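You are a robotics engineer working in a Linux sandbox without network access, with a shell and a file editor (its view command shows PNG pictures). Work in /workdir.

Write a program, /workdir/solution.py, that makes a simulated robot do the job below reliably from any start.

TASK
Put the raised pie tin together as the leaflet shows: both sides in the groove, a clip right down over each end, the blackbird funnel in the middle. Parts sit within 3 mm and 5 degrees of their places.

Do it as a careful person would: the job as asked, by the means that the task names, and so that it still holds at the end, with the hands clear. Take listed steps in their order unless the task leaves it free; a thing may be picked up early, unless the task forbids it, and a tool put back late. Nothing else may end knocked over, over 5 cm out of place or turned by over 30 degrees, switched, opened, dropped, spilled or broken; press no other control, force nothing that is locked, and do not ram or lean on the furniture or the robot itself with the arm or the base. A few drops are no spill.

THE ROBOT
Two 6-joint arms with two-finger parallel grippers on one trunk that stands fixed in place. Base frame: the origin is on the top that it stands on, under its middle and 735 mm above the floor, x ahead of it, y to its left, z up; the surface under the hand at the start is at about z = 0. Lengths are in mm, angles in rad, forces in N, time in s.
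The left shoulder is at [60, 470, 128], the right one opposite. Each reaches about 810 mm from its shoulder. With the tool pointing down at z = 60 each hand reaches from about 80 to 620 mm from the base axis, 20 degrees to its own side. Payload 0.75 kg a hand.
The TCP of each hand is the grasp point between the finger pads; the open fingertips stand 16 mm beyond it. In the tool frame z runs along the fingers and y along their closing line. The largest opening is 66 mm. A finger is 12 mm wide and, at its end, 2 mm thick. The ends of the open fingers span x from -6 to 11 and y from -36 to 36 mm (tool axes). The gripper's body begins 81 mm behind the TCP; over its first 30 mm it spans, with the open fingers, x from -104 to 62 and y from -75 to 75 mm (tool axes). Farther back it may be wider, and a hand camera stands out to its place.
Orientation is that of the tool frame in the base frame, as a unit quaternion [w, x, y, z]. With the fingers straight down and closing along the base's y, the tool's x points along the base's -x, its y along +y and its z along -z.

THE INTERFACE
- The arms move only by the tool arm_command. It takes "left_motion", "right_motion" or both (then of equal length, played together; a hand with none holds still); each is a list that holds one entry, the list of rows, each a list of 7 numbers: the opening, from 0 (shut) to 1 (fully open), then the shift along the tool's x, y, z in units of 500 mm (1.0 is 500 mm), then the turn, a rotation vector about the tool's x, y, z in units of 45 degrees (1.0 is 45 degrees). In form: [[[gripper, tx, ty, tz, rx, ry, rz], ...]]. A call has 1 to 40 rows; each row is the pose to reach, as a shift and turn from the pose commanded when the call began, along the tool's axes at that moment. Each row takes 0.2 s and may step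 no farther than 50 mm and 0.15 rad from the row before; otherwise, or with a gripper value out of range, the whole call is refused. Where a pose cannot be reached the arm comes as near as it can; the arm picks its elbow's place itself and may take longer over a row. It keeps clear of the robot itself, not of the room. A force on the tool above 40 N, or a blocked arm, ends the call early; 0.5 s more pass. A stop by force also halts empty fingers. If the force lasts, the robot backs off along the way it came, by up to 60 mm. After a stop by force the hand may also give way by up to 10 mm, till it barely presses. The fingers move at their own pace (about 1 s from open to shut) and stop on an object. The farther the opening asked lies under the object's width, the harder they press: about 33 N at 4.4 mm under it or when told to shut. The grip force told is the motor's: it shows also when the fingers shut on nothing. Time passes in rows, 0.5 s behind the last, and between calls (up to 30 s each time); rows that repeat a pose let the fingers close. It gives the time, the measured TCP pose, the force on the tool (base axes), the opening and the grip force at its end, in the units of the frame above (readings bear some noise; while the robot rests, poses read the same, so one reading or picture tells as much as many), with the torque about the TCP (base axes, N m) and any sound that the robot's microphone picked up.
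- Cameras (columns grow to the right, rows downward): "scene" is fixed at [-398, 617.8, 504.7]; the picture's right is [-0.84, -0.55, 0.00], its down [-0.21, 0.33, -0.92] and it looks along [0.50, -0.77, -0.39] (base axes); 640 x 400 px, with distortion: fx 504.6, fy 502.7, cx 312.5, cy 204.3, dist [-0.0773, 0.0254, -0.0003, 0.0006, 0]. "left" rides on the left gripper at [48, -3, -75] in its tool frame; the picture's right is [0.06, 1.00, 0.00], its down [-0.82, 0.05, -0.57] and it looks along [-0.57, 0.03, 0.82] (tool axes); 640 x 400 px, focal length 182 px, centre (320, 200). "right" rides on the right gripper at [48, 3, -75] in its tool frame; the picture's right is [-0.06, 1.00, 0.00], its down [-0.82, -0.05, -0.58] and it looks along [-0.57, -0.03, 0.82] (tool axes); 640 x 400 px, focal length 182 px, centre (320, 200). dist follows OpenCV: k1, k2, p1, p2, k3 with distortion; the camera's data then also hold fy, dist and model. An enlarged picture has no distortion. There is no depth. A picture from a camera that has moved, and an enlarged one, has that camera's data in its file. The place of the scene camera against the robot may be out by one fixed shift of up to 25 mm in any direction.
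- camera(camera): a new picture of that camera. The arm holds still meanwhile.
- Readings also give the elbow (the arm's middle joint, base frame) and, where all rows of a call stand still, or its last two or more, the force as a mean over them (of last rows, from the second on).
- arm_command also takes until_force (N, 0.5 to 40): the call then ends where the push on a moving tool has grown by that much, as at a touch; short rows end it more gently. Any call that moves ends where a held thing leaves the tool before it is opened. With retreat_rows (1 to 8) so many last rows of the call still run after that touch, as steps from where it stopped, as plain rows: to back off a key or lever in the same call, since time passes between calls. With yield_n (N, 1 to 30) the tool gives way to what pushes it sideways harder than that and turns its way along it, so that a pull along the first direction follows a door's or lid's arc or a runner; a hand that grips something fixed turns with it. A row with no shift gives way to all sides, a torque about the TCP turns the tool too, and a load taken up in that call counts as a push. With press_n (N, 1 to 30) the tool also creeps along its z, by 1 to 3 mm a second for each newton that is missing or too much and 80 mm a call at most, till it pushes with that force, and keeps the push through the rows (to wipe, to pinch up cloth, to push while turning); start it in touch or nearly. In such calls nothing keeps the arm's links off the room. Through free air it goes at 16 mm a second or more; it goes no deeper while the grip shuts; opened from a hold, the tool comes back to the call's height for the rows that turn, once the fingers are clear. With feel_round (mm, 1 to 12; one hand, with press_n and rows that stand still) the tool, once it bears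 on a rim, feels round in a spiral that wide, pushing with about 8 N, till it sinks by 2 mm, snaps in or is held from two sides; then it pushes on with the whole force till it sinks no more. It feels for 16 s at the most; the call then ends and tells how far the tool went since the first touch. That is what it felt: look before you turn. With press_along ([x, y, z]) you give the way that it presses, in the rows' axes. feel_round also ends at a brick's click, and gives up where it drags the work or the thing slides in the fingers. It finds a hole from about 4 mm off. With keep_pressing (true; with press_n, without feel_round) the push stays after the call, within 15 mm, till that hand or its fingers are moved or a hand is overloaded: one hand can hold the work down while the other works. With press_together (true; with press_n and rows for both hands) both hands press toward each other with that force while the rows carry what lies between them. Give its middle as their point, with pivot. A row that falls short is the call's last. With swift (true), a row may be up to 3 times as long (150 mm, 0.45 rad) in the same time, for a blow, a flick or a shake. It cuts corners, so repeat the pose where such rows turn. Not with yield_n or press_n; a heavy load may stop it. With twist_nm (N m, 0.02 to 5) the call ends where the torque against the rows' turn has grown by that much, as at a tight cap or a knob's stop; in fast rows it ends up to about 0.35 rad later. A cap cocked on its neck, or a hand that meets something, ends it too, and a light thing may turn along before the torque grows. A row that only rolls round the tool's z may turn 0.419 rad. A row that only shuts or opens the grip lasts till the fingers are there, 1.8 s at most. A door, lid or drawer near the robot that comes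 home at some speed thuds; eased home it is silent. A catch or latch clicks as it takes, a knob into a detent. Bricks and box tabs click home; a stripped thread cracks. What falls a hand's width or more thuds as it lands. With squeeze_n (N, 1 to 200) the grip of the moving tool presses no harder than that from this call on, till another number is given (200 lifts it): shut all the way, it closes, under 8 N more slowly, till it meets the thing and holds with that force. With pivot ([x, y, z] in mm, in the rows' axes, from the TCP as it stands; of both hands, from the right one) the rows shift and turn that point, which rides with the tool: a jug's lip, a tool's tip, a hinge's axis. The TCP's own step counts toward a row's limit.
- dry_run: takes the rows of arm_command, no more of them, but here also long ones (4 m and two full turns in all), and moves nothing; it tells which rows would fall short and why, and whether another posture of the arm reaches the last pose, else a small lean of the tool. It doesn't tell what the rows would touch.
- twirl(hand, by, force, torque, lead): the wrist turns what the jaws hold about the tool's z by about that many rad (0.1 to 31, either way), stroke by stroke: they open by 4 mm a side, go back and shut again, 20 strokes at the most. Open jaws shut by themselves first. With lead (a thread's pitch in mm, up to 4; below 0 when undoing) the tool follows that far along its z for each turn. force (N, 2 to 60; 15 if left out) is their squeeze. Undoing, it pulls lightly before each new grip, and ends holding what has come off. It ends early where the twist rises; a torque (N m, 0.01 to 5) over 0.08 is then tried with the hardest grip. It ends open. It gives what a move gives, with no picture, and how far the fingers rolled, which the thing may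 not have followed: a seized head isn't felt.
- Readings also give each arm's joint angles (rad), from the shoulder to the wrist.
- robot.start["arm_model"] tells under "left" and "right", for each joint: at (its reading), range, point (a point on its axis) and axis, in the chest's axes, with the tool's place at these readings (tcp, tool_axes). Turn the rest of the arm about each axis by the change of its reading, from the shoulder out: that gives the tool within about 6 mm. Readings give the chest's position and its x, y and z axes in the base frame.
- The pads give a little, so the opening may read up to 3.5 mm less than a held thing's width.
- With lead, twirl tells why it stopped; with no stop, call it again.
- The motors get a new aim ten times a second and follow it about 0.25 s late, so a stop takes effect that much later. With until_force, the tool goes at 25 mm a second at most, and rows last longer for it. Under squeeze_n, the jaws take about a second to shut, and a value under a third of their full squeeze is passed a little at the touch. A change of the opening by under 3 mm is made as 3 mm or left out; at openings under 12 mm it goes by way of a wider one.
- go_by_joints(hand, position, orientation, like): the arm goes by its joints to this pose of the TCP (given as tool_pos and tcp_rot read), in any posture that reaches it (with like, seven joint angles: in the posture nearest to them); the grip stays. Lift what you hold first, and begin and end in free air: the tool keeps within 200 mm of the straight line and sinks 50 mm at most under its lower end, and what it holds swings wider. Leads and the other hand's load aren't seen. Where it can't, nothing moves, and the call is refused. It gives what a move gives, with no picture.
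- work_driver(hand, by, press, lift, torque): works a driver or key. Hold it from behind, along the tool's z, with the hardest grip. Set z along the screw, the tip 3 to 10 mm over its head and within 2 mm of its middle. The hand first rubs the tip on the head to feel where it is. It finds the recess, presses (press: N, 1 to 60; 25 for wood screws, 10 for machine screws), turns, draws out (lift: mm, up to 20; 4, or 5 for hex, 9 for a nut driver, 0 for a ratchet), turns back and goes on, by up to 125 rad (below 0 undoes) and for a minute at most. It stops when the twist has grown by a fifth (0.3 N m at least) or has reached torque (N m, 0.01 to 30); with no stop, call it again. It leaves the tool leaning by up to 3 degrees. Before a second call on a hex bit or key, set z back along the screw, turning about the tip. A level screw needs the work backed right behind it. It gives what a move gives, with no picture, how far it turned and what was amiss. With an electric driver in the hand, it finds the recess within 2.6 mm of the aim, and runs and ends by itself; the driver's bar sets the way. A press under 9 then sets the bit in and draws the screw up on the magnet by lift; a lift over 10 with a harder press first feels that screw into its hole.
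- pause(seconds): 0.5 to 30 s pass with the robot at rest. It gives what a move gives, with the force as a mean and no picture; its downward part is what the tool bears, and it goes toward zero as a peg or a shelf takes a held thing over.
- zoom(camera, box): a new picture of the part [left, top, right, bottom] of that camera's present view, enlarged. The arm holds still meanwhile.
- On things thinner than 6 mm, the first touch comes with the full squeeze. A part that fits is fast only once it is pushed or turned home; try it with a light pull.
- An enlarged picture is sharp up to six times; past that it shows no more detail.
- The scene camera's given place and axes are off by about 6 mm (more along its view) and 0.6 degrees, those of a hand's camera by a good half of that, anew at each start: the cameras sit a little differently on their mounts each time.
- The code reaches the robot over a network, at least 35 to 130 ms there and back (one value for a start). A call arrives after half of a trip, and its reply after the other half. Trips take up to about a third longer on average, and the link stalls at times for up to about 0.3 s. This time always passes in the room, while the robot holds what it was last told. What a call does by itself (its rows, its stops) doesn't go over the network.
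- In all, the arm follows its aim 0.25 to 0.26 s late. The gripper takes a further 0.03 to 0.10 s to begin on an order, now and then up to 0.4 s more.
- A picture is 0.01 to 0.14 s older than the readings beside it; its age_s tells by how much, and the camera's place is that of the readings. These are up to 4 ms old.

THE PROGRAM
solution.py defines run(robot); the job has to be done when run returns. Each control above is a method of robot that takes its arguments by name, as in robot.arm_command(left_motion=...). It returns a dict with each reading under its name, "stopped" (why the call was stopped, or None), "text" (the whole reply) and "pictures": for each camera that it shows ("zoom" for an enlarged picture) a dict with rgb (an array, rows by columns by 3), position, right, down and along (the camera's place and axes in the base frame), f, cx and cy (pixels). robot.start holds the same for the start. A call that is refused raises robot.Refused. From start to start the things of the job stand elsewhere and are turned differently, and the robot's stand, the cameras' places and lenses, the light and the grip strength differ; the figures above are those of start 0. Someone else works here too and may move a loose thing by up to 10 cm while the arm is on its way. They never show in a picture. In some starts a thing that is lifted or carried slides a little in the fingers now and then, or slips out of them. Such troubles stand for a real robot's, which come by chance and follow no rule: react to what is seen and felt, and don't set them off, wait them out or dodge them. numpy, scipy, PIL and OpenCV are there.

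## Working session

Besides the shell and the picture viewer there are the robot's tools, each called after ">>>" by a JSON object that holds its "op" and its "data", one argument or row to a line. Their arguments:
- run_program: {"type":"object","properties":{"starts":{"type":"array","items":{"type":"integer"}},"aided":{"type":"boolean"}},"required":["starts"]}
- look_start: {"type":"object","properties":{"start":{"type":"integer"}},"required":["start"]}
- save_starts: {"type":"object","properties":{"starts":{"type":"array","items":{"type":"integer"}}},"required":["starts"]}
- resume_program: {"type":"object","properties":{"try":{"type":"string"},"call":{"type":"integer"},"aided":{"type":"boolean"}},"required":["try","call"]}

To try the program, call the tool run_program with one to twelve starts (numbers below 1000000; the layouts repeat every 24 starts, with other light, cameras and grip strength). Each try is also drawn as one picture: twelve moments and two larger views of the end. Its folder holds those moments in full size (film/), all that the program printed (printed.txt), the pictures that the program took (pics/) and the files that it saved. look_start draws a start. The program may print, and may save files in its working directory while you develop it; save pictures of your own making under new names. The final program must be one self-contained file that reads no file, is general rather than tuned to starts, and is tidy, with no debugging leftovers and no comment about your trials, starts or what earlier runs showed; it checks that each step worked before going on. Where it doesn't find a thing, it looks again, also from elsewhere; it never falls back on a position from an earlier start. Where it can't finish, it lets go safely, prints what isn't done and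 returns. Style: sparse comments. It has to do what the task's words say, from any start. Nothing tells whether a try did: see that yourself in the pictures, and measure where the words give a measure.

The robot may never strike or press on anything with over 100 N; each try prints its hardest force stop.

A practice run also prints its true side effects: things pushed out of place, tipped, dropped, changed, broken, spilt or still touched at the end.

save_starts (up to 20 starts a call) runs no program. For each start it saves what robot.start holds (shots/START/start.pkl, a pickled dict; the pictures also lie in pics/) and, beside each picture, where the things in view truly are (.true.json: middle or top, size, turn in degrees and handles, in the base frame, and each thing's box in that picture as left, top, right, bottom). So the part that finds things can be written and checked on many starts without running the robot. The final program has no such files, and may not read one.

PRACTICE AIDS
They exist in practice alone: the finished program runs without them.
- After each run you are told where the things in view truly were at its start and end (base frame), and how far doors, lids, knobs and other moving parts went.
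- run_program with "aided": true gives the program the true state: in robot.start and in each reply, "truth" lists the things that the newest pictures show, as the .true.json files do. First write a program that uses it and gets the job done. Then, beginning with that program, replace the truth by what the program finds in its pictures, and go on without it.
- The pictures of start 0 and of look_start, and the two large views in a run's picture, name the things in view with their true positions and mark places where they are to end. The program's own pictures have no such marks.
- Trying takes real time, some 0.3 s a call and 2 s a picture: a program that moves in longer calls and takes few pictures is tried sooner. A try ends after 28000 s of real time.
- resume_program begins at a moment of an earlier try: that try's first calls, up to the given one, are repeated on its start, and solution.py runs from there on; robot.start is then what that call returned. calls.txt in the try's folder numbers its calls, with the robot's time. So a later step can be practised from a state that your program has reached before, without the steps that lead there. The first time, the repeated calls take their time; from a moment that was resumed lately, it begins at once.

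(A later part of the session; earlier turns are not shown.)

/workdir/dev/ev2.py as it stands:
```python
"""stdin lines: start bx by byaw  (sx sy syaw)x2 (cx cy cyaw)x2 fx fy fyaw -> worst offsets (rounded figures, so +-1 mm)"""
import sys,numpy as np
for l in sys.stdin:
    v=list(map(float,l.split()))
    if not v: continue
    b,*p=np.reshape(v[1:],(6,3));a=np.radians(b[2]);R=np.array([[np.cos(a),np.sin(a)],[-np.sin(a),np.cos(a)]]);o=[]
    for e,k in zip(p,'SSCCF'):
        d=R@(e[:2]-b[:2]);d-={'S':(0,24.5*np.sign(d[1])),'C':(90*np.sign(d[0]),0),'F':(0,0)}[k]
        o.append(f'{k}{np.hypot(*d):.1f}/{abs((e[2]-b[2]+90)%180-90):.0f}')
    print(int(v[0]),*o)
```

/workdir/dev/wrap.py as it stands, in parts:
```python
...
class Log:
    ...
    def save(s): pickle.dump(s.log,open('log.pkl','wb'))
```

>>> {"op": "run_program", "data": {
  "starts": [500,501,502,503,504,505,506,507,508,509,510,511]
}}

```text
start 500: the program ran to its end; ended at 760 s after 374 calls; force stops 0; side effects: none; picture: runs/038_start500/film.png
truly, at the start (base frame, mm): pie tin base middle [186.0, -6.0, 9.0], turned 49.0 degrees; fluted tin side middle [106.0, 265.0, 38.0], turned 146.0 degrees; fluted tin side middle [290.0, -353.0, 38.0], turned 29.0 degrees; copper clip middle [32.0, -272.0, 50.0], turned -68.0 degrees; copper clip middle [55.0, -328.0, 50.0], turned -68.0 degrees; blackbird pie funnel middle [-5.0, -127.0, 46.0], turned -121.0 degrees; leaflet middle [437.0, -24.0, 133.0], turned -89.0 degrees; clip holder middle [44.0, -300.0, 33.0], turned -68.0 degrees
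truly, at the end (base frame, mm): pie tin base middle [187.0, -6.0, 9.0], turned 49.0 degrees; fluted tin side middle [206.0, -22.0, 42.0], turned -131.0 degrees; fluted tin side middle [169.0, 11.0, 42.0], turned 49.0 degrees; copper clip middle [128.0, -73.0, 63.0], turned -131.0 degrees; copper clip middle [247.0, 62.0, 63.0], turned 48.0 degrees; blackbird pie funnel middle [187.0, -6.0, 57.0], turned -129.0 degrees; clip holder middle [45.0, -300.0, 33.0], turned -68.0 degrees
the funnel: the funnel isn't where it was
the second side: the side hangs too low

start 501: the program ran to its end; ended at 591 s after 319 calls; force stops 0; side effects: none; picture: runs/038_start501/film.png
truly, at the start (base frame, mm): pie tin base middle [183.0, -56.0, 9.0], turned -84.0 degrees; fluted tin side middle [196.0, 315.0, 38.0], turned 30.0 degrees; fluted tin side middle [272.0, -340.0, 38.0], turned 92.0 degrees; copper clip middle [9.0, -188.0, 50.0], turned -85.0 degrees; copper clip middle [14.0, -248.0, 50.0], turned -85.0 degrees; blackbird pie funnel middle [120.0, 96.0, 46.0], turned 93.0 degrees; leaflet middle [486.0, 48.0, 133.0], turned -96.0 degrees
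truly, at the end (base frame, mm): pie tin base middle [184.0, -57.0, 9.0], turned -84.0 degrees; fluted tin side middle [160.0, -59.0, 42.0], turned 96.0 degrees; fluted tin side middle [209.0, -55.0, 42.0], turned -84.0 degrees; copper clip middle [193.0, -146.0, 63.0], turned -84.0 degrees; blackbird pie funnel middle [185.0, -57.0, 57.0], turned 94.0 degrees; clip holder middle [10.0, -218.0, 33.0], turned -84.0 degrees

start 502: the program ran to its end; ended at 582 s after 289 calls; force stops 0; side effects: none; picture: runs/038_start502/film.png
truly, at the start (base frame, mm): pie tin base middle [156.0, -37.0, 9.0], turned -77.0 degrees; fluted tin side middle [132.0, 197.0, 38.0], turned -84.0 degrees; fluted tin side middle [262.0, -287.0, 38.0], turned -100.0 degrees; copper clip middle [14.0, -102.0, 50.0], turned -94.0 degrees; copper clip middle [9.0, -162.0, 50.0], turned -94.0 degrees; blackbird pie funnel middle [-22.0, 130.0, 46.0], turned 39.0 degrees; leaflet middle [455.0, 61.0, 133.0], turned -83.0 degrees; clip holder middle [12.0, -132.0, 33.0], turned -94.0 degrees
truly, at the end (base frame, mm): pie tin base middle [156.0, -36.0, 9.0], turned -77.0 degrees; fluted tin side middle [181.0, -31.0, 42.0], turned -77.0 degrees; fluted tin side middle [132.0, -41.0, 42.0], turned 103.0 degrees; copper clip middle [137.0, 52.0, 63.0], turned -77.0 degrees; copper clip middle [176.0, -125.0, 63.0], turned -77.0 degrees; blackbird pie funnel middle [157.0, -37.0, 57.0], turned 102.0 degrees

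start 503: the program ran to its end; ended at 645 s after 323 calls; force stops 0; side effects: none; picture: runs/038_start503/film.png
truly, at the start (base frame, mm): pie tin base middle [203.0, 114.0, 9.0], turned 69.0 degrees; fluted tin side middle [300.0, 364.0, 38.0], turned -155.0 degrees; fluted tin side middle [260.0, -233.0, 38.0], turned 56.0 degrees; copper clip middle [49.0, -212.0, 50.0], turned -110.0 degrees; blackbird pie funnel middle [34.0, 315.0, 46.0], turned 6.0 degrees; leaflet middle [501.0, -12.0, 133.0], turned -80.0 degrees; clip holder middle [59.0, -184.0, 33.0], turned -110.0 degrees
truly, at the end (base frame, mm): pie tin base middle [204.0, 114.0, 9.0], turned 69.0 degrees; fluted tin side middle [180.0, 122.0, 42.0], turned 69.0 degrees; fluted tin side middle [227.0, 106.0, 42.0], turned -111.0 degrees; copper clip middle [235.0, 199.0, 63.0], turned 70.0 degrees; copper clip middle [172.0, 30.0, 63.0], turned -110.0 degrees; blackbird pie funnel middle [204.0, 114.0, 57.0], turned 70.0 degrees; clip holder middle [59.0, -184.0, 33.0], turned -109.0 degrees
the first side: the side isn't where it was

start 504: the program ran to its end; ended at 579 s after 292 calls; force stops 0; side effects: none; picture: runs/038_start504/film.png
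truly, at the start (base frame, mm): pie tin base middle [195.0, -79.0, 9.0], turned 46.0 degrees; fluted tin side middle [225.0, 254.0, 38.0], turned 112.0 degrees; fluted tin side middle [241.0, -387.0, 38.0], turned 82.0 degrees; copper clip middle [12.0, -254.0, 50.0], turned -85.0 degrees; copper clip middle [17.0, -313.0, 50.0], turned -85.0 degrees; blackbird pie funnel middle [114.0, 181.0, 46.0], turned -60.0 degrees; leaflet middle [487.0, -97.0, 133.0], turned -84.0 degrees; clip holder middle [14.0, -284.0, 33.0], turned -85.0 degrees
truly, at the end (base frame, mm): pie tin base middle [194.0, -79.0, 9.0], turned 46.0 degrees; fluted tin side middle [177.0, -61.0, 42.0], turned 46.0 degrees; fluted tin side middle [212.0, -96.0, 42.0], turned -134.0 degrees; copper clip middle [132.0, -142.0, 63.0], turned -134.0 degrees; copper clip middle [257.0, -15.0, 63.0], turned -134.0 degrees; blackbird pie funnel middle [194.0, -79.0, 57.0], turned 47.0 degrees; clip holder middle [14.0, -284.0, 33.0], turned -85.0 degrees; leaflet middle [487.0, -97.0, 133.0], turned -84.0 degrees

start 505: the program ran to its end; ended at 921 s after 461 calls; force stops 0; side effects: none; picture: runs/038_start505/film.png
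truly, at the start (base frame, mm): pie tin base middle [192.0, -72.0, 9.0], turned -31.0 degrees; fluted tin side middle [122.0, 303.0, 38.0], turned 51.0 degrees; fluted tin side middle [244.0, -338.0, 38.0], turned -55.0 degrees; blackbird pie funnel middle [22.0, 123.0, 46.0], turned 103.0 degrees; clip holder middle [99.0, -300.0, 33.0], turned -77.0 degrees
truly, at the end (base frame, mm): pie tin base middle [191.0, -73.0, 9.0], turned -31.0 degrees; fluted tin side middle [204.0, -53.0, 42.0], turned -31.0 degrees; fluted tin side middle [178.0, -95.0, 42.0], turned 149.0 degrees; copper clip middle [114.0, -27.0, 63.0], turned -31.0 degrees; copper clip middle [269.0, -120.0, 63.0], turned 148.0 degrees; blackbird pie funnel middle [191.0, -73.0, 57.0], turned 151.0 degrees; clip holder middle [99.0, -300.0, 33.0], turned -77.0 degrees
the first side: the side isn't where it was
the first side: the side slipped out

start 506: the program ran to its end; ended at 700 s after 358 calls; force stops 0; side effects: none; picture: runs/038_start506/film.png
truly, at the start (base frame, mm): pie tin base middle [252.0, -57.0, 9.0], turned -27.0 degrees; fluted tin side middle [182.0, 149.0, 38.0], turned -6.0 degrees; fluted tin side middle [255.0, -292.0, 38.0], turned 35.0 degrees; copper clip middle [46.0, -173.0, 50.0], turned -119.0 degrees; blackbird pie funnel middle [47.0, 225.0, 46.0], turned 107.0 degrees
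truly, at the end (base frame, mm): pie tin base middle [256.0, -55.0, 9.0], turned -27.0 degrees; fluted tin side middle [268.0, -33.0, 42.0], turned -27.0 degrees; fluted tin side middle [245.0, -77.0, 42.0], turned 153.0 degrees; copper clip middle [176.0, -15.0, 63.0], turned 154.0 degrees; copper clip middle [337.0, -95.0, 63.0], turned -26.0 degrees; blackbird pie funnel middle [257.0, -56.0, 57.0], turned -27.0 degrees; clip holder middle [60.0, -147.0, 33.0], turned -119.0 degrees
the first side: the side slipped out
the second side: the side doesn't go in

start 507: the program ran to its end; ended at 554 s after 282 calls; force stops 0; side effects: none; picture: runs/038_start507/film.png
truly, at the start (base frame, mm): pie tin base middle [143.0, 24.0, 9.0], turned -88.0 degrees; fluted tin side middle [242.0, 297.0, 38.0], turned -70.0 degrees; fluted tin side middle [233.0, -200.0, 38.0], turned -76.0 degrees; copper clip middle [75.0, -181.0, 50.0], turned -114.0 degrees; copper clip middle [51.0, -236.0, 50.0], turned -114.0 degrees; blackbird pie funnel middle [34.0, 84.0, 46.0], turned -105.0 degrees
truly, at the end (base frame, mm): pie tin base middle [143.0, 24.0, 9.0], turned -88.0 degrees; fluted tin side middle [118.0, 23.0, 42.0], turned 92.0 degrees; fluted tin side middle [168.0, 26.0, 42.0], turned -88.0 degrees; copper clip middle [147.0, -66.0, 63.0], turned -88.0 degrees; copper clip middle [139.0, 114.0, 63.0], turned 93.0 degrees; blackbird pie funnel middle [143.0, 24.0, 57.0], turned -88.0 degrees; clip holder middle [63.0, -209.0, 33.0], turned -115.0 degrees

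start 508: the program ran to its end; ended at 576 s after 294 calls; force stops 0; side effects: none; picture: runs/038_start508/film.png
truly, at the start (base frame, mm): pie tin base middle [201.0, 31.0, 9.0], turned -145.0 degrees; fluted tin side middle [85.0, 340.0, 38.0], turned 7.0 degrees; fluted tin side middle [310.0, -195.0, 38.0], turned 32.0 degrees; copper clip middle [88.0, -177.0, 50.0], turned -94.0 degrees; copper clip middle [83.0, -237.0, 50.0], turned -94.0 degrees; blackbird pie funnel middle [95.0, 200.0, 46.0], turned -108.0 degrees; leaflet middle [499.0, 123.0, 133.0], turned -82.0 degrees; clip holder middle [86.0, -207.0, 33.0], turned -94.0 degrees
truly, at the end (base frame, mm): pie tin base middle [202.0, 32.0, 9.0], turned -145.0 degrees; fluted tin side middle [215.0, 12.0, 42.0], turned -144.0 degrees; fluted tin side middle [187.0, 52.0, 42.0], turned 36.0 degrees; copper clip middle [129.0, -20.0, 63.0], turned -144.0 degrees; copper clip middle [275.0, 84.0, 63.0], turned 35.0 degrees; blackbird pie funnel middle [202.0, 31.0, 57.0], turned 34.0 degrees; clip holder middle [87.0, -207.0, 33.0], turned -94.0 degrees; leaflet middle [499.0, 123.0, 133.0], turned -82.0 degrees

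start 509: the program ran to its end; ended at 687 s after 340 calls; force stops 0; side effects: none; picture: runs/038_start509/film.png
truly, at the start (base frame, mm): pie tin base middle [192.0, 84.0, 9.0], turned -30.0 degrees; fluted tin side middle [199.0, 319.0, 38.0], turned 51.0 degrees; fluted tin side middle [195.0, -313.0, 38.0], turned -74.0 degrees; copper clip middle [76.0, -208.0, 50.0], turned -106.0 degrees; copper clip middle [59.0, -266.0, 50.0], turned -106.0 degrees; blackbird pie funnel middle [13.0, 192.0, 46.0], turned 51.0 degrees; leaflet middle [506.0, 55.0, 133.0], turned -93.0 degrees; clip holder middle [67.0, -237.0, 33.0], turned -106.0 degrees
truly, at the end (base frame, mm): pie tin base middle [193.0, 83.0, 9.0], turned -30.0 degrees; fluted tin side middle [205.0, 104.0, 42.0], turned -30.0 degrees; fluted tin side middle [181.0, 61.0, 42.0], turned 150.0 degrees; copper clip middle [116.0, 126.0, 63.0], turned -31.0 degrees; copper clip middle [272.0, 39.0, 63.0], turned 150.0 degrees; blackbird pie funnel middle [193.0, 83.0, 57.0], turned 151.0 degrees; clip holder middle [67.0, -237.0, 33.0], turned -105.0 degrees

start 510: the program ran to its end; ended at 585 s after 308 calls; force stops 0; side effects: none; picture: runs/038_start510/film.png
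truly, at the start (base frame, mm): pie tin base middle [172.0, -115.0, 9.0], turned 10.0 degrees; fluted tin side middle [233.0, 135.0, 38.0], turned 36.0 degrees; fluted tin side middle [296.0, -346.0, 38.0], turned -90.0 degrees; copper clip middle [72.0, -264.0, 50.0], turned -63.0 degrees; copper clip middle [99.0, -318.0, 50.0], turned -63.0 degrees; blackbird pie funnel middle [106.0, 7.0, 46.0], turned -55.0 degrees; leaflet middle [493.0, -25.0, 133.0], turned -86.0 degrees; clip holder middle [86.0, -291.0, 33.0], turned -63.0 degrees
truly, at the end (base frame, mm): pie tin base middle [172.0, -114.0, 9.0], turned 10.0 degrees; fluted tin side middle [168.0, -90.0, 42.0], turned 10.0 degrees; fluted tin side middle [176.0, -138.0, 42.0], turned -170.0 degrees; copper clip middle [83.0, -130.0, 63.0], turned -169.0 degrees; copper clip middle [261.0, -98.0, 63.0], turned 10.0 degrees; blackbird pie funnel middle [172.0, -114.0, 57.0], turned 9.0 degrees; clip holder middle [86.0, -291.0, 33.0], turned -63.0 degrees
the first side: the side isn't where it was

start 511: the program ran to its end; ended at 577 s after 285 calls; force stops 0; side effects: none; picture: runs/038_start511/film.png
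truly, at the start (base frame, mm): pie tin base middle [156.0, 22.0, 9.0], turned 77.0 degrees; fluted tin side middle [302.0, 399.0, 38.0], turned -146.0 degrees; fluted tin side middle [242.0, -248.0, 38.0], turned 112.0 degrees; copper clip middle [89.0, -143.0, 50.0], turned -89.0 degrees; copper clip middle [90.0, -203.0, 50.0], turned -89.0 degrees; blackbird pie funnel middle [18.0, 110.0, 46.0], turned 149.0 degrees; leaflet middle [475.0, -22.0, 133.0], turned -89.0 degrees; clip holder middle [90.0, -173.0, 33.0], turned -89.0 degrees
truly, at the end (base frame, mm): pie tin base middle [156.0, 23.0, 9.0], turned 77.0 degrees; fluted tin side middle [133.0, 28.0, 42.0], turned 77.0 degrees; fluted tin side middle [181.0, 17.0, 42.0], turned -103.0 degrees; copper clip middle [176.0, 109.0, 63.0], turned -103.0 degrees; copper clip middle [137.0, -64.0, 63.0], turned -103.0 degrees; blackbird pie funnel middle [157.0, 22.0, 57.0], turned 76.0 degrees; clip holder middle [90.0, -173.0, 33.0], turned -89.0 degrees
```

```bash
cd /workdir && cmp solution.py dev/solution_038.py && python dev/ev2.py <<'EOF'
500 187 -6 49 206 -22 -131 169 11 49 128 -73 -131 247 62 48 187 -6 -129
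501 184 -57 -84 160 -59 96 209 -55 -84 193 -146 -84 193 -146 -84 185 -57 94
502 156 -36 -77 181 -31 -77 132 -41 103 137 52 -77 176 -125 -77 157 -37 102
503 204 114 69 180 122 69 227 106 -111 235 199 70 172 30 -110 204 114 70
504 194 -79 46 177 -61 46 212 -96 -134 132 -142 -134 257 -15 -134 194 -79 47
505 191 -73 -31 204 -53 -31 178 -95 149 114 -27 -31 269 -120 148 191 -73 151
506 256 -55 -27 268 -33 -27 245 -77 153 176 -15 154 337 -95 -26 257 -56 -27
507 143 24 -88 118 23 92 168 26 -88 147 -66 -88 139 114 93 143 24 -88
508 202 32 -145 215 12 -144 187 52 36 129 -20 -144 275 84 35 202 31 34
509 193 83 -30 205 104 -30 181 61 150 116 126 -31 272 39 150 193 83 151
510 172 -114 10 168 -90 10 176 -138 -170 83 -130 -169 261 -98 10 172 -114 9
511 156 23 77 133 28 77 181 17 -103 176 109 -103 137 -64 -103 157 22 76
EOF
ls runs/038_start501/pics | grep png | tail -4
python - <<'EOF'
from PIL import Image
import glob
d='/workdir/runs/038_start501'
f=sorted(glob.glob(d+'/pics/*.png'))[-4:]
im=Image.open(d+'/film.png');w,h=im.size
out=Image.new('RGB',(1280,800));out.paste(im.crop((0,600,w,h)),(0,0))
for i,p in enumerate(f[-2:]): out.paste(Image.open(p).resize((640,400)),(640*i,400))
out.save('/tmp/m.png')
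EOF
```

```text
500 S0.5/0 S1.0/0 C0.9/0 C1.0/1 F0.0/2
501 S0.7/0 S0.8/0 C0.7/0 C0.7/0 F1.0/2
502 S1.2/0 S0.5/0 C1.3/0 C1.3/0 F1.4/1
503 S1.4/0 S0.8/0 C1.6/1 C0.3/1 F0.0/1
504 S1.2/0 S0.4/0 C1.8/0 C0.9/0 F0.0/1
505 S1.1/0 S1.1/0 C0.4/0 C1.1/1 F0.0/2
506 S0.9/0 S0.2/0 C0.9/1 C1.2/1 F1.4/0
507 S0.5/0 S1.3/0 C0.9/0 C0.9/1 F0.0/0
508 S1.1/1 S0.9/1 C0.8/1 C0.8/0 F1.0/1
509 S0.3/0 S0.8/0 C2.2/1 C1.5/0 F0.0/1
510 S0.3/0 S0.3/0 C0.5/1 C0.5/0 F0.0/1
511 S1.0/0 S1.2/0 C1.7/0 C1.4/0 F1.4/1
354_zoom.png
355_zoom.png
357_zoom.png
360_zoom.png
```

View /tmp/m.png

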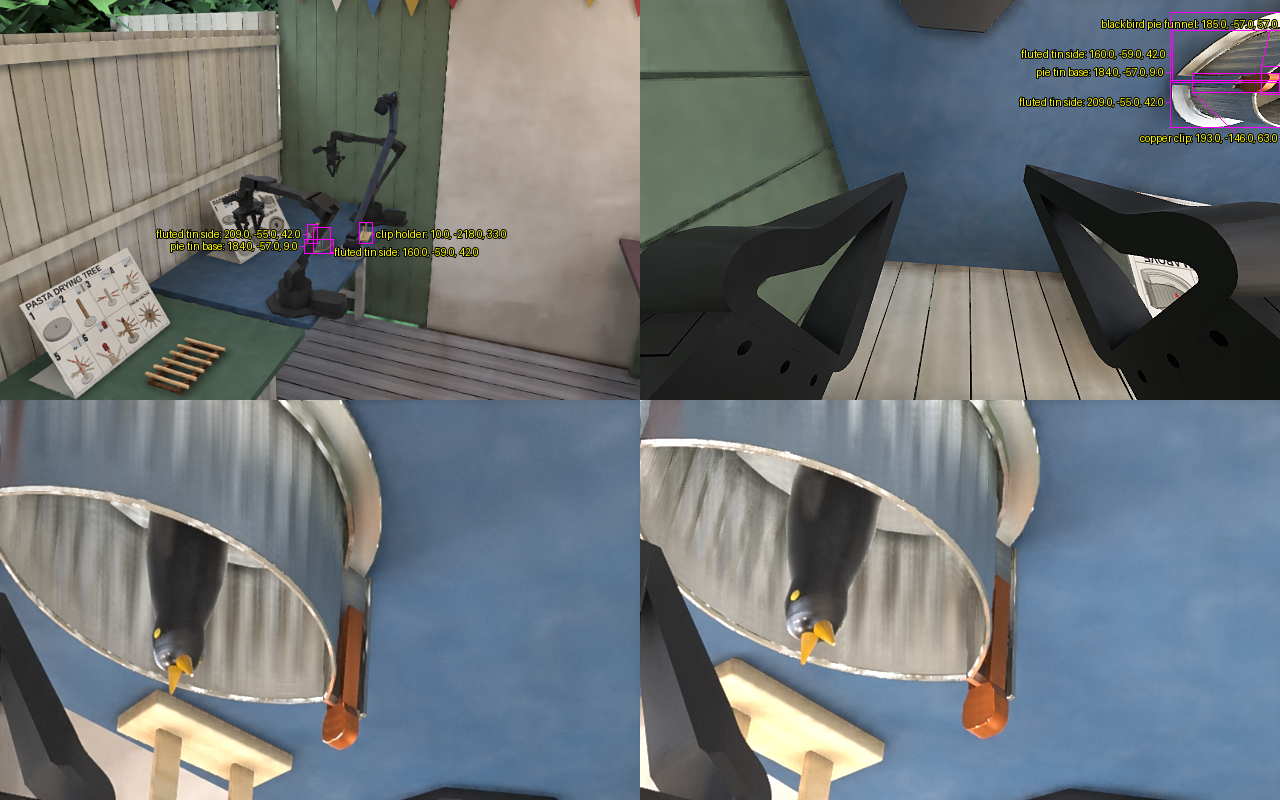

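```bash
cd /workdir && grep -n "#" solution.py | grep -v -e "-----" | cut -c1-150; echo; grep -n -i "truth\|open(\|pickle\|report\|print(\|^import\|^from" solution.py | cut -c1-140
```

```text
480:# How a fallen part can lie: flat on the table, or else propped up on something.
662:            if self.kind is CLIP:  # the pads keep its flats square
913:# What a body looks like from above: (feature, height, points, weight).
1350:# Each place lists the poses that fill it.
1374:# By its lower rim a fallen side can be moved, though not stood up.
1721:        scene.leeway += 3  # the robot guards its own pedestal, so the next plan may pass closer to it
1975:            except Exception as trouble:  # the next attempt starts from what is known by then

6:import itertools
8:import cv2
9:import numpy as np
10:from scipy.linalg import block_diag
11:from scipy.ndimage import gaussian_filter1d
12:from scipy.spatial import ConvexHull
13:from scipy.spatial.transform import Rotation
1976:                print(f"{name}: {trouble}")
1982:                print("Not done:", ", ".join(name for _, name in STEPS[k:]))
1986:                print("Not done: a part doesn't sit in its place")
1988:            print("Not done: the hands aren't clear")
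```

>>> {"op": "run_program", "data": {
  "starts": [512,513,514,515,516,517,518,519,520,521,522,523]
}}

```text
start 512: the program ran to its end; ended at 571 s after 286 calls; force stops 0; side effects: none; picture: runs/039_start512/film.png
truly, at the start (base frame, mm): pie tin base middle [174.0, -47.0, 9.0], turned -174.0 degrees; fluted tin side middle [178.0, -282.0, 38.0], turned 88.0 degrees; fluted tin side middle [105.0, 301.0, 38.0], turned -165.0 degrees; copper clip middle [228.0, 116.0, 50.0], turned 102.0 degrees; copper clip middle [216.0, 175.0, 50.0], turned 102.0 degrees; blackbird pie funnel middle [317.0, -231.0, 46.0], turned -104.0 degrees; clip holder middle [222.0, 146.0, 33.0], turned 102.0 degrees
truly, at the end (base frame, mm): pie tin base middle [174.0, -47.0, 9.0], turned -174.0 degrees; fluted tin side middle [177.0, -71.0, 42.0], turned -174.0 degrees; fluted tin side middle [171.0, -22.0, 42.0], turned 6.0 degrees; copper clip middle [85.0, -57.0, 63.0], turned -173.0 degrees; copper clip middle [263.0, -37.0, 63.0], turned 6.0 degrees; blackbird pie funnel middle [174.0, -46.0, 57.0], turned -173.0 degrees; clip holder middle [222.0, 146.0, 33.0], turned 102.0 degrees

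start 513: the program ran to its end; ended at 544 s after 287 calls; force stops 0; side effects: none; picture: runs/039_start513/film.png
truly, at the start (base frame, mm): pie tin base middle [228.0, -79.0, 9.0], turned 162.0 degrees; fluted tin side middle [138.0, 211.0, 38.0], turned -93.0 degrees; fluted tin side middle [316.0, -317.0, 38.0], turned 113.0 degrees; copper clip middle [66.0, -236.0, 50.0], turned -124.0 degrees; copper clip middle [32.0, -286.0, 50.0], turned -124.0 degrees; blackbird pie funnel middle [90.0, 73.0, 46.0], turned 0.0 degrees
truly, at the end (base frame, mm): pie tin base middle [228.0, -78.0, 9.0], turned 162.0 degrees; fluted tin side middle [236.0, -54.0, 42.0], turned -18.0 degrees; fluted tin side middle [221.0, -101.0, 42.0], turned 162.0 degrees; copper clip middle [143.0, -51.0, 63.0], turned -18.0 degrees; copper clip middle [313.0, -105.0, 63.0], turned -18.0 degrees; blackbird pie funnel middle [229.0, -78.0, 57.0], turned -17.0 degrees; clip holder middle [50.0, -261.0, 33.0], turned -124.0 degrees

start 514: the program ran to its end; ended at 596 s after 310 calls; force stops 0; side effects: none; picture: runs/039_start514/film.png
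truly, at the start (base frame, mm): pie tin base middle [219.0, 49.0, 9.0], turned 73.0 degrees; fluted tin side middle [354.0, 312.0, 38.0], turned -13.0 degrees; fluted tin side middle [288.0, -298.0, 38.0], turned 74.0 degrees; copper clip middle [154.0, -188.0, 50.0], turned -83.0 degrees; copper clip middle [161.0, -247.0, 50.0], turned -83.0 degrees; clip holder middle [157.0, -217.0, 33.0], turned -83.0 degrees
truly, at the end (base frame, mm): pie tin base middle [221.0, 47.0, 9.0], turned 73.0 degrees; fluted tin side middle [245.0, 39.0, 42.0], turned -107.0 degrees; fluted tin side middle [197.0, 54.0, 42.0], turned 73.0 degrees; copper clip middle [194.0, -39.0, 63.0], turned -107.0 degrees; blackbird pie funnel middle [221.0, 47.0, 57.0], turned 73.0 degrees; clip holder middle [157.0, -217.0, 33.0], turned -84.0 degrees

start 515: the program ran to its end; ended at 574 s after 290 calls; force stops 0; side effects: none; picture: runs/039_start515/film.png
truly, at the start (base frame, mm): pie tin base middle [209.0, -28.0, 9.0], turned -56.0 degrees; fluted tin side middle [179.0, 253.0, 38.0], turned 175.0 degrees; fluted tin side middle [290.0, -343.0, 38.0], turned 3.0 degrees; copper clip middle [109.0, -201.0, 50.0], turned -66.0 degrees; copper clip middle [134.0, -256.0, 50.0], turned -66.0 degrees; blackbird pie funnel middle [36.0, 151.0, 46.0], turned -105.0 degrees; clip holder middle [122.0, -228.0, 33.0], turned -66.0 degrees; leaflet middle [471.0, -62.0, 133.0], turned -91.0 degrees
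truly, at the end (base frame, mm): pie tin base middle [209.0, -28.0, 9.0], turned -56.0 degrees; fluted tin side middle [230.0, -15.0, 42.0], turned -56.0 degrees; fluted tin side middle [189.0, -42.0, 42.0], turned 124.0 degrees; copper clip middle [159.0, 47.0, 63.0], turned -57.0 degrees; copper clip middle [260.0, -104.0, 63.0], turned 124.0 degrees; blackbird pie funnel middle [209.0, -29.0, 57.0], turned -54.0 degrees; clip holder middle [121.0, -229.0, 33.0], turned -66.0 degrees

start 516: the program ran to its end; ended at 651 s after 321 calls; force stops 0; side effects: none; picture: runs/039_start516/film.png
truly, at the start (base frame, mm): pie tin base middle [181.0, 20.0, 9.0], turned -81.0 degrees; fluted tin side middle [143.0, 311.0, 38.0], turned 64.0 degrees; fluted tin side middle [270.0, -203.0, 38.0], turned -175.0 degrees; copper clip middle [31.0, -119.0, 50.0], turned -90.0 degrees; copper clip middle [31.0, -179.0, 50.0], turned -90.0 degrees; blackbird pie funnel middle [13.0, 228.0, 46.0], turned 2.0 degrees; leaflet middle [439.0, 144.0, 133.0], turned -96.0 degrees
truly, at the end (base frame, mm): pie tin base middle [181.0, 20.0, 9.0], turned -81.0 degrees; fluted tin side middle [206.0, 24.0, 42.0], turned -81.0 degrees; fluted tin side middle [157.0, 16.0, 42.0], turned 99.0 degrees; copper clip middle [196.0, -68.0, 63.0], turned -80.0 degrees; copper clip middle [167.0, 109.0, 63.0], turned 100.0 degrees; blackbird pie funnel middle [182.0, 19.0, 57.0], turned 100.0 degrees; leaflet middle [439.0, 144.0, 133.0], turned -96.0 degrees; clip holder middle [31.0, -149.0, 33.0], turned -90.0 degrees
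the first side: the side isn't where it was

start 517: the program ran to its end; ended at 630 s after 320 calls; force stops 0; side effects: none; picture: runs/039_start517/film.png
truly, at the start (base frame, mm): pie tin base middle [187.0, -70.0, 9.0], turned -77.0 degrees; fluted tin side middle [264.0, 299.0, 38.0], turned 170.0 degrees; fluted tin side middle [250.0, -319.0, 38.0], turned -98.0 degrees; copper clip middle [105.0, -253.0, 50.0], turned -88.0 degrees; copper clip middle [107.0, -312.0, 50.0], turned -88.0 degrees; blackbird pie funnel middle [57.0, 89.0, 46.0], turned -71.0 degrees; leaflet middle [472.0, -125.0, 133.0], turned -93.0 degrees; clip holder middle [106.0, -283.0, 33.0], turned -88.0 degrees
truly, at the end (base frame, mm): pie tin base middle [187.0, -70.0, 9.0], turned -77.0 degrees; fluted tin side middle [163.0, -75.0, 42.0], turned 103.0 degrees; fluted tin side middle [212.0, -64.0, 42.0], turned -77.0 degrees; copper clip middle [168.0, 19.0, 63.0], turned -77.0 degrees; copper clip middle [207.0, -157.0, 63.0], turned -77.0 degrees; blackbird pie funnel middle [188.0, -70.0, 57.0], turned -77.0 degrees; clip holder middle [106.0, -283.0, 33.0], turned -87.0 degrees; leaflet middle [472.0, -125.0, 133.0], turned -93.0 degrees

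start 518: the program ran to its end; ended at 568 s after 291 calls; force stops 0; side effects: none; picture: runs/039_start518/film.png
truly, at the start (base frame, mm): pie tin base middle [229.0, -86.0, 9.0], turned -100.0 degrees; fluted tin side middle [238.0, 274.0, 38.0], turned -12.0 degrees; fluted tin side middle [401.0, -360.0, 38.0], turned -18.0 degrees; copper clip middle [40.0, -189.0, 50.0], turned -116.0 degrees; copper clip middle [14.0, -243.0, 50.0], turned -116.0 degrees; blackbird pie funnel middle [224.0, 131.0, 46.0], turned 157.0 degrees; leaflet middle [457.0, -48.0, 133.0], turned -97.0 degrees; clip holder middle [27.0, -216.0, 33.0], turned -116.0 degrees
truly, at the end (base frame, mm): pie tin base middle [230.0, -88.0, 9.0], turned -100.0 degrees; fluted tin side middle [206.0, -84.0, 42.0], turned 80.0 degrees; fluted tin side middle [254.0, -92.0, 42.0], turned -100.0 degrees; copper clip middle [214.0, -175.0, 63.0], turned -101.0 degrees; copper clip middle [247.0, 1.0, 63.0], turned -101.0 degrees; blackbird pie funnel middle [230.0, -88.0, 57.0], turned 80.0 degrees; clip holder middle [27.0, -217.0, 33.0], turned -116.0 degrees

start 519: the program ran to its end; ended at 559 s after 290 calls; force stops 0; side effects: none; picture: runs/039_start519/film.png
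truly, at the start (base frame, mm): pie tin base middle [179.0, 4.0, 9.0], turned 85.0 degrees; fluted tin side middle [339.0, 322.0, 38.0], turned -14.0 degrees; fluted tin side middle [258.0, -249.0, 38.0], turned -97.0 degrees; copper clip middle [95.0, -202.0, 50.0], turned -114.0 degrees; copper clip middle [71.0, -257.0, 50.0], turned -114.0 degrees; blackbird pie funnel middle [173.0, 187.0, 46.0], turned 103.0 degrees; leaflet middle [483.0, -93.0, 133.0], turned -76.0 degrees; clip holder middle [83.0, -229.0, 33.0], turned -114.0 degrees
truly, at the end (base frame, mm): pie tin base middle [179.0, 4.0, 9.0], turned 85.0 degrees; fluted tin side middle [204.0, 2.0, 42.0], turned -96.0 degrees; fluted tin side middle [155.0, 8.0, 42.0], turned 84.0 degrees; copper clip middle [188.0, 94.0, 63.0], turned -94.0 degrees; copper clip middle [170.0, -85.0, 63.0], turned -95.0 degrees; blackbird pie funnel middle [179.0, 4.0, 57.0], turned -96.0 degrees; clip holder middle [83.0, -229.0, 33.0], turned -114.0 degrees; leaflet middle [483.0, -93.0, 133.0], turned -76.0 degrees

start 520: the program ran to its end; ended at 561 s after 289 calls; force stops 0; side effects: none; picture: runs/039_start520/film.png
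truly, at the start (base frame, mm): pie tin base middle [191.0, -46.0, 9.0], turned 100.0 degrees; fluted tin side middle [234.0, 306.0, 38.0], turned 101.0 degrees; fluted tin side middle [235.0, -363.0, 38.0], turned 163.0 degrees; copper clip middle [30.0, -221.0, 50.0], turned -79.0 degrees; copper clip middle [42.0, -280.0, 50.0], turned -79.0 degrees; blackbird pie funnel middle [-20.0, 177.0, 46.0], turned -146.0 degrees; clip holder middle [36.0, -251.0, 33.0], turned -79.0 degrees; leaflet middle [435.0, 14.0, 133.0], turned -81.0 degrees
truly, at the end (base frame, mm): pie tin base middle [191.0, -46.0, 9.0], turned 100.0 degrees; fluted tin side middle [166.0, -50.0, 42.0], turned 100.0 degrees; fluted tin side middle [215.0, -42.0, 42.0], turned -80.0 degrees; copper clip middle [176.0, 43.0, 63.0], turned -81.0 degrees; copper clip middle [206.0, -134.0, 63.0], turned -81.0 degrees; blackbird pie funnel middle [191.0, -46.0, 57.0], turned -80.0 degrees; clip holder middle [36.0, -251.0, 33.0], turned -79.0 degrees

start 521: the program ran to its end; ended at 638 s after 318 calls; force stops 0; side effects: none; picture: runs/039_start521/film.png
truly, at the start (base frame, mm): pie tin base middle [253.0, 63.0, 9.0], turned 88.0 degrees; fluted tin side middle [333.0, 355.0, 38.0], turned 47.0 degrees; fluted tin side middle [283.0, -281.0, 38.0], turned -100.0 degrees; copper clip middle [124.0, -118.0, 50.0], turned -64.0 degrees; copper clip middle [150.0, -172.0, 50.0], turned -64.0 degrees; leaflet middle [495.0, -67.0, 133.0], turned -103.0 degrees; clip holder middle [137.0, -145.0, 33.0], turned -64.0 degrees
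truly, at the end (base frame, mm): pie tin base middle [253.0, 62.0, 9.0], turned 88.0 degrees; fluted tin side middle [228.0, 63.0, 42.0], turned 88.0 degrees; fluted tin side middle [278.0, 62.0, 42.0], turned -92.0 degrees; copper clip middle [256.0, 153.0, 63.0], turned 88.0 degrees; copper clip middle [250.0, -27.0, 63.0], turned -92.0 degrees; blackbird pie funnel middle [253.0, 62.0, 57.0], turned 88.0 degrees; clip holder middle [137.0, -146.0, 33.0], turned -64.0 degrees
the first side: the side isn't where it was

start 522: the program ran to its end; ended at 608 s after 297 calls; force stops 0; side effects: none; picture: runs/039_start522/film.png
truly, at the start (base frame, mm): pie tin base middle [189.0, -15.0, 9.0], turned -102.0 degrees; fluted tin side middle [275.0, 274.0, 38.0], turned -106.0 degrees; fluted tin side middle [260.0, -335.0, 38.0], turned 110.0 degrees; copper clip middle [43.0, -165.0, 50.0], turned -77.0 degrees; copper clip middle [57.0, -224.0, 50.0], turned -77.0 degrees; blackbird pie funnel middle [96.0, 243.0, 46.0], turned -141.0 degrees; leaflet middle [500.0, 66.0, 133.0], turned -102.0 degrees
truly, at the end (base frame, mm): pie tin base middle [189.0, -15.0, 9.0], turned -102.0 degrees; fluted tin side middle [165.0, -9.0, 42.0], turned 77.0 degrees; fluted tin side middle [213.0, -20.0, 42.0], turned -103.0 degrees; copper clip middle [170.0, -102.0, 63.0], turned -102.0 degrees; copper clip middle [209.0, 73.0, 63.0], turned -102.0 degrees; blackbird pie funnel middle [190.0, -15.0, 57.0], turned 77.0 degrees; clip holder middle [50.0, -195.0, 33.0], turned -77.0 degrees

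start 523: the program ran to its end; ended at 610 s after 311 calls; force stops 0; side effects: none; picture: runs/039_start523/film.png
truly, at the start (base frame, mm): pie tin base middle [188.0, 49.0, 9.0], turned 15.0 degrees; fluted tin side middle [272.0, 196.0, 38.0], turned 8.0 degrees; fluted tin side middle [242.0, -255.0, 38.0], turned 111.0 degrees; copper clip middle [46.0, -132.0, 50.0], turned -87.0 degrees; copper clip middle [49.0, -192.0, 50.0], turned -87.0 degrees; blackbird pie funnel middle [50.0, 177.0, 46.0], turned -157.0 degrees; clip holder middle [48.0, -162.0, 33.0], turned -87.0 degrees
truly, at the end (base frame, mm): pie tin base middle [236.0, 35.0, 9.0], turned 15.0 degrees; fluted tin side middle [230.0, 60.0, 42.0], turned 15.0 degrees; fluted tin side middle [242.0, 12.0, 42.0], turned -165.0 degrees; copper clip middle [323.0, 59.0, 63.0], turned 15.0 degrees; copper clip middle [149.0, 13.0, 63.0], turned 15.0 degrees; blackbird pie funnel middle [235.0, 35.0, 57.0], turned -162.0 degrees; clip holder middle [47.0, -162.0, 33.0], turned -87.0 degrees
the funnel: the base isn't where it was
```

```bash
cd /workdir && cmp solution.py dev/solution_038.py && echo same && ls runs | tail -30 && ls runs/039_start514 runs/039_start514/pics | tail -80 && cat runs/039_start514/printed.txt && cat dev/ev2.py
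```

```text
same
037_start451
037_start452
037_start453
037_start454
038_start500
038_start501
038_start502
038_start503
038_start504
038_start505
038_start506
038_start507
038_start508
038_start509
038_start510
038_start511
039_start512
039_start513
039_start514
039_start515
039_start516
039_start517
039_start518
039_start519
039_start520
039_start521
039_start522
039_start523
r014_start2
rp
159_zoom.json
159_zoom.png
161_zoom.json
161_zoom.png
165_zoom.json
165_zoom.png
167_zoom.json
167_zoom.png
169_zoom.json
169_zoom.png
187_zoom.json
187_zoom.png
190_zoom.json
190_zoom.png
193_right.json
193_right.png
194_zoom.json
194_zoom.png
198_zoom.json
198_zoom.png
201_zoom.json
201_zoom.png
205_zoom.json
205_zoom.png
209_zoom.json
209_zoom.png
212_zoom.json
212_zoom.png
214_zoom.json
214_zoom.png
216_zoom.json
216_zoom.png
236_zoom.json
236_zoom.png
238_zoom.json
238_zoom.png
241_zoom.json
241_zoom.png
254_zoom.json
254_zoom.png
257_zoom.json
257_zoom.png
260_right.json
260_right.png
261_zoom.json
261_zoom.png
266_zoom.json
266_zoom.png
268_zoom.json
268_zoom.png
272_zoom.json
272_zoom.png
281_zoom.json
281_zoom.png
283_zoom.json
283_zoom.png
286_zoom.json
286_zoom.png
288_zoom.json
288_zoom.png
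290_zoom.json
290_zoom.png
293_zoom.json
293_zoom.png
316_zoom.json
316_zoom.png
319_zoom.json
319_zoom.png
321_zoom.json
321_zoom.png
343_zoom.json
343_zoom.png
345_zoom.json
345_zoom.png
346_right.json
346_right.png
348_zoom.json
348_zoom.png
351_zoom.json
351_zoom.png
"""stdin lines: start bx by byaw  (sx sy syaw)x2 (cx cy cyaw)x2 fx fy fyaw -> worst offsets (rounded figures, so +-1 mm)"""
import sys,numpy as np
for l in sys.stdin:
    v=list(map(float,l.split()))
    if not v: continue
    b,*p=np.reshape(v[1:],(6,3));a=np.radians(b[2]);R=np.array([[np.cos(a),np.sin(a)],[-np.sin(a),np.cos(a)]]);o=[]
    for e,k in zip(p,'SSCCF'):
        d=R@(e[:2]-b[:2]);d-={'S':(0,24.5*np.sign(d[1])),'C':(90*np.sign(d[0]),0),'F':(0,0)}[k]
        o.append(f'{k}{np.hypot(*d):.1f}/{abs((e[2]-b[2]+90)%180-90):.0f}')
    print(int(v[0]),*o)
```

```bash
cd /workdir && ls runs/039_start514 | head -30; cat runs/039_start514/printed.txt; echo ----; tail -20 runs/039_start514/calls.txt; ls runs/039_start514/film; ls runs/039_start514/pics | tail -8
```

```text
calls.txt
film
film.png
pics
printed.txt
solution.py
----
291 550.6 s arm_command
292 551.8 s arm_command
293 552.9 s arm_command
294 554.0 s pause
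295 554.7 s go_by_joints
296 556.3 s arm_command
297 557.8 s arm_command
298 560.4 s arm_command
299 562.3 s arm_command
300 562.4 s zoom
301 565.4 s arm_command
302 565.5 s zoom
303 566.3 s camera
304 569.0 s arm_command
305 569.1 s zoom
306 580.0 s arm_command
307 582.2 s arm_command
308 582.2 s zoom
309 589.2 s arm_command
310 595.9 s arm_command
00_0s.png
01_30s.png
02_64s.png
03_89s.png
04_115s.png
05_151s.png
06_202s.png
07_256s.png
08_325s.png
09_404s.png
10_500s.png
11_596s.png
345_zoom.json
345_zoom.png
346_right.json
346_right.png
348_zoom.json
348_zoom.png
351_zoom.json
351_zoom.png
```

```bash
cd /workdir && python3 -c "
from PIL import Image
import glob
fs=sorted(glob.glob('runs/039_start514/pics/*.png'))[-9:]
print(fs)
W,H=640,400
im=Image.new('RGB',(W*3,H*3))
for i,f in enumerate(fs):
    a=Image.open(f).convert('RGB');a.thumbnail((W,H));im.paste(a,((i%3)*W,(i//3)*H))
im.save('dev/last514.png')
"
```

```text
['runs/039_start514/pics/293_zoom.png', 'runs/039_start514/pics/316_zoom.png', 'runs/039_start514/pics/319_zoom.png', 'runs/039_start514/pics/321_zoom.png', 'runs/039_start514/pics/343_zoom.png', 'runs/039_start514/pics/345_zoom.png', 'runs/039_start514/pics/346_right.png', 'runs/039_start514/pics/348_zoom.png', 'runs/039_start514/pics/351_zoom.png']
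```

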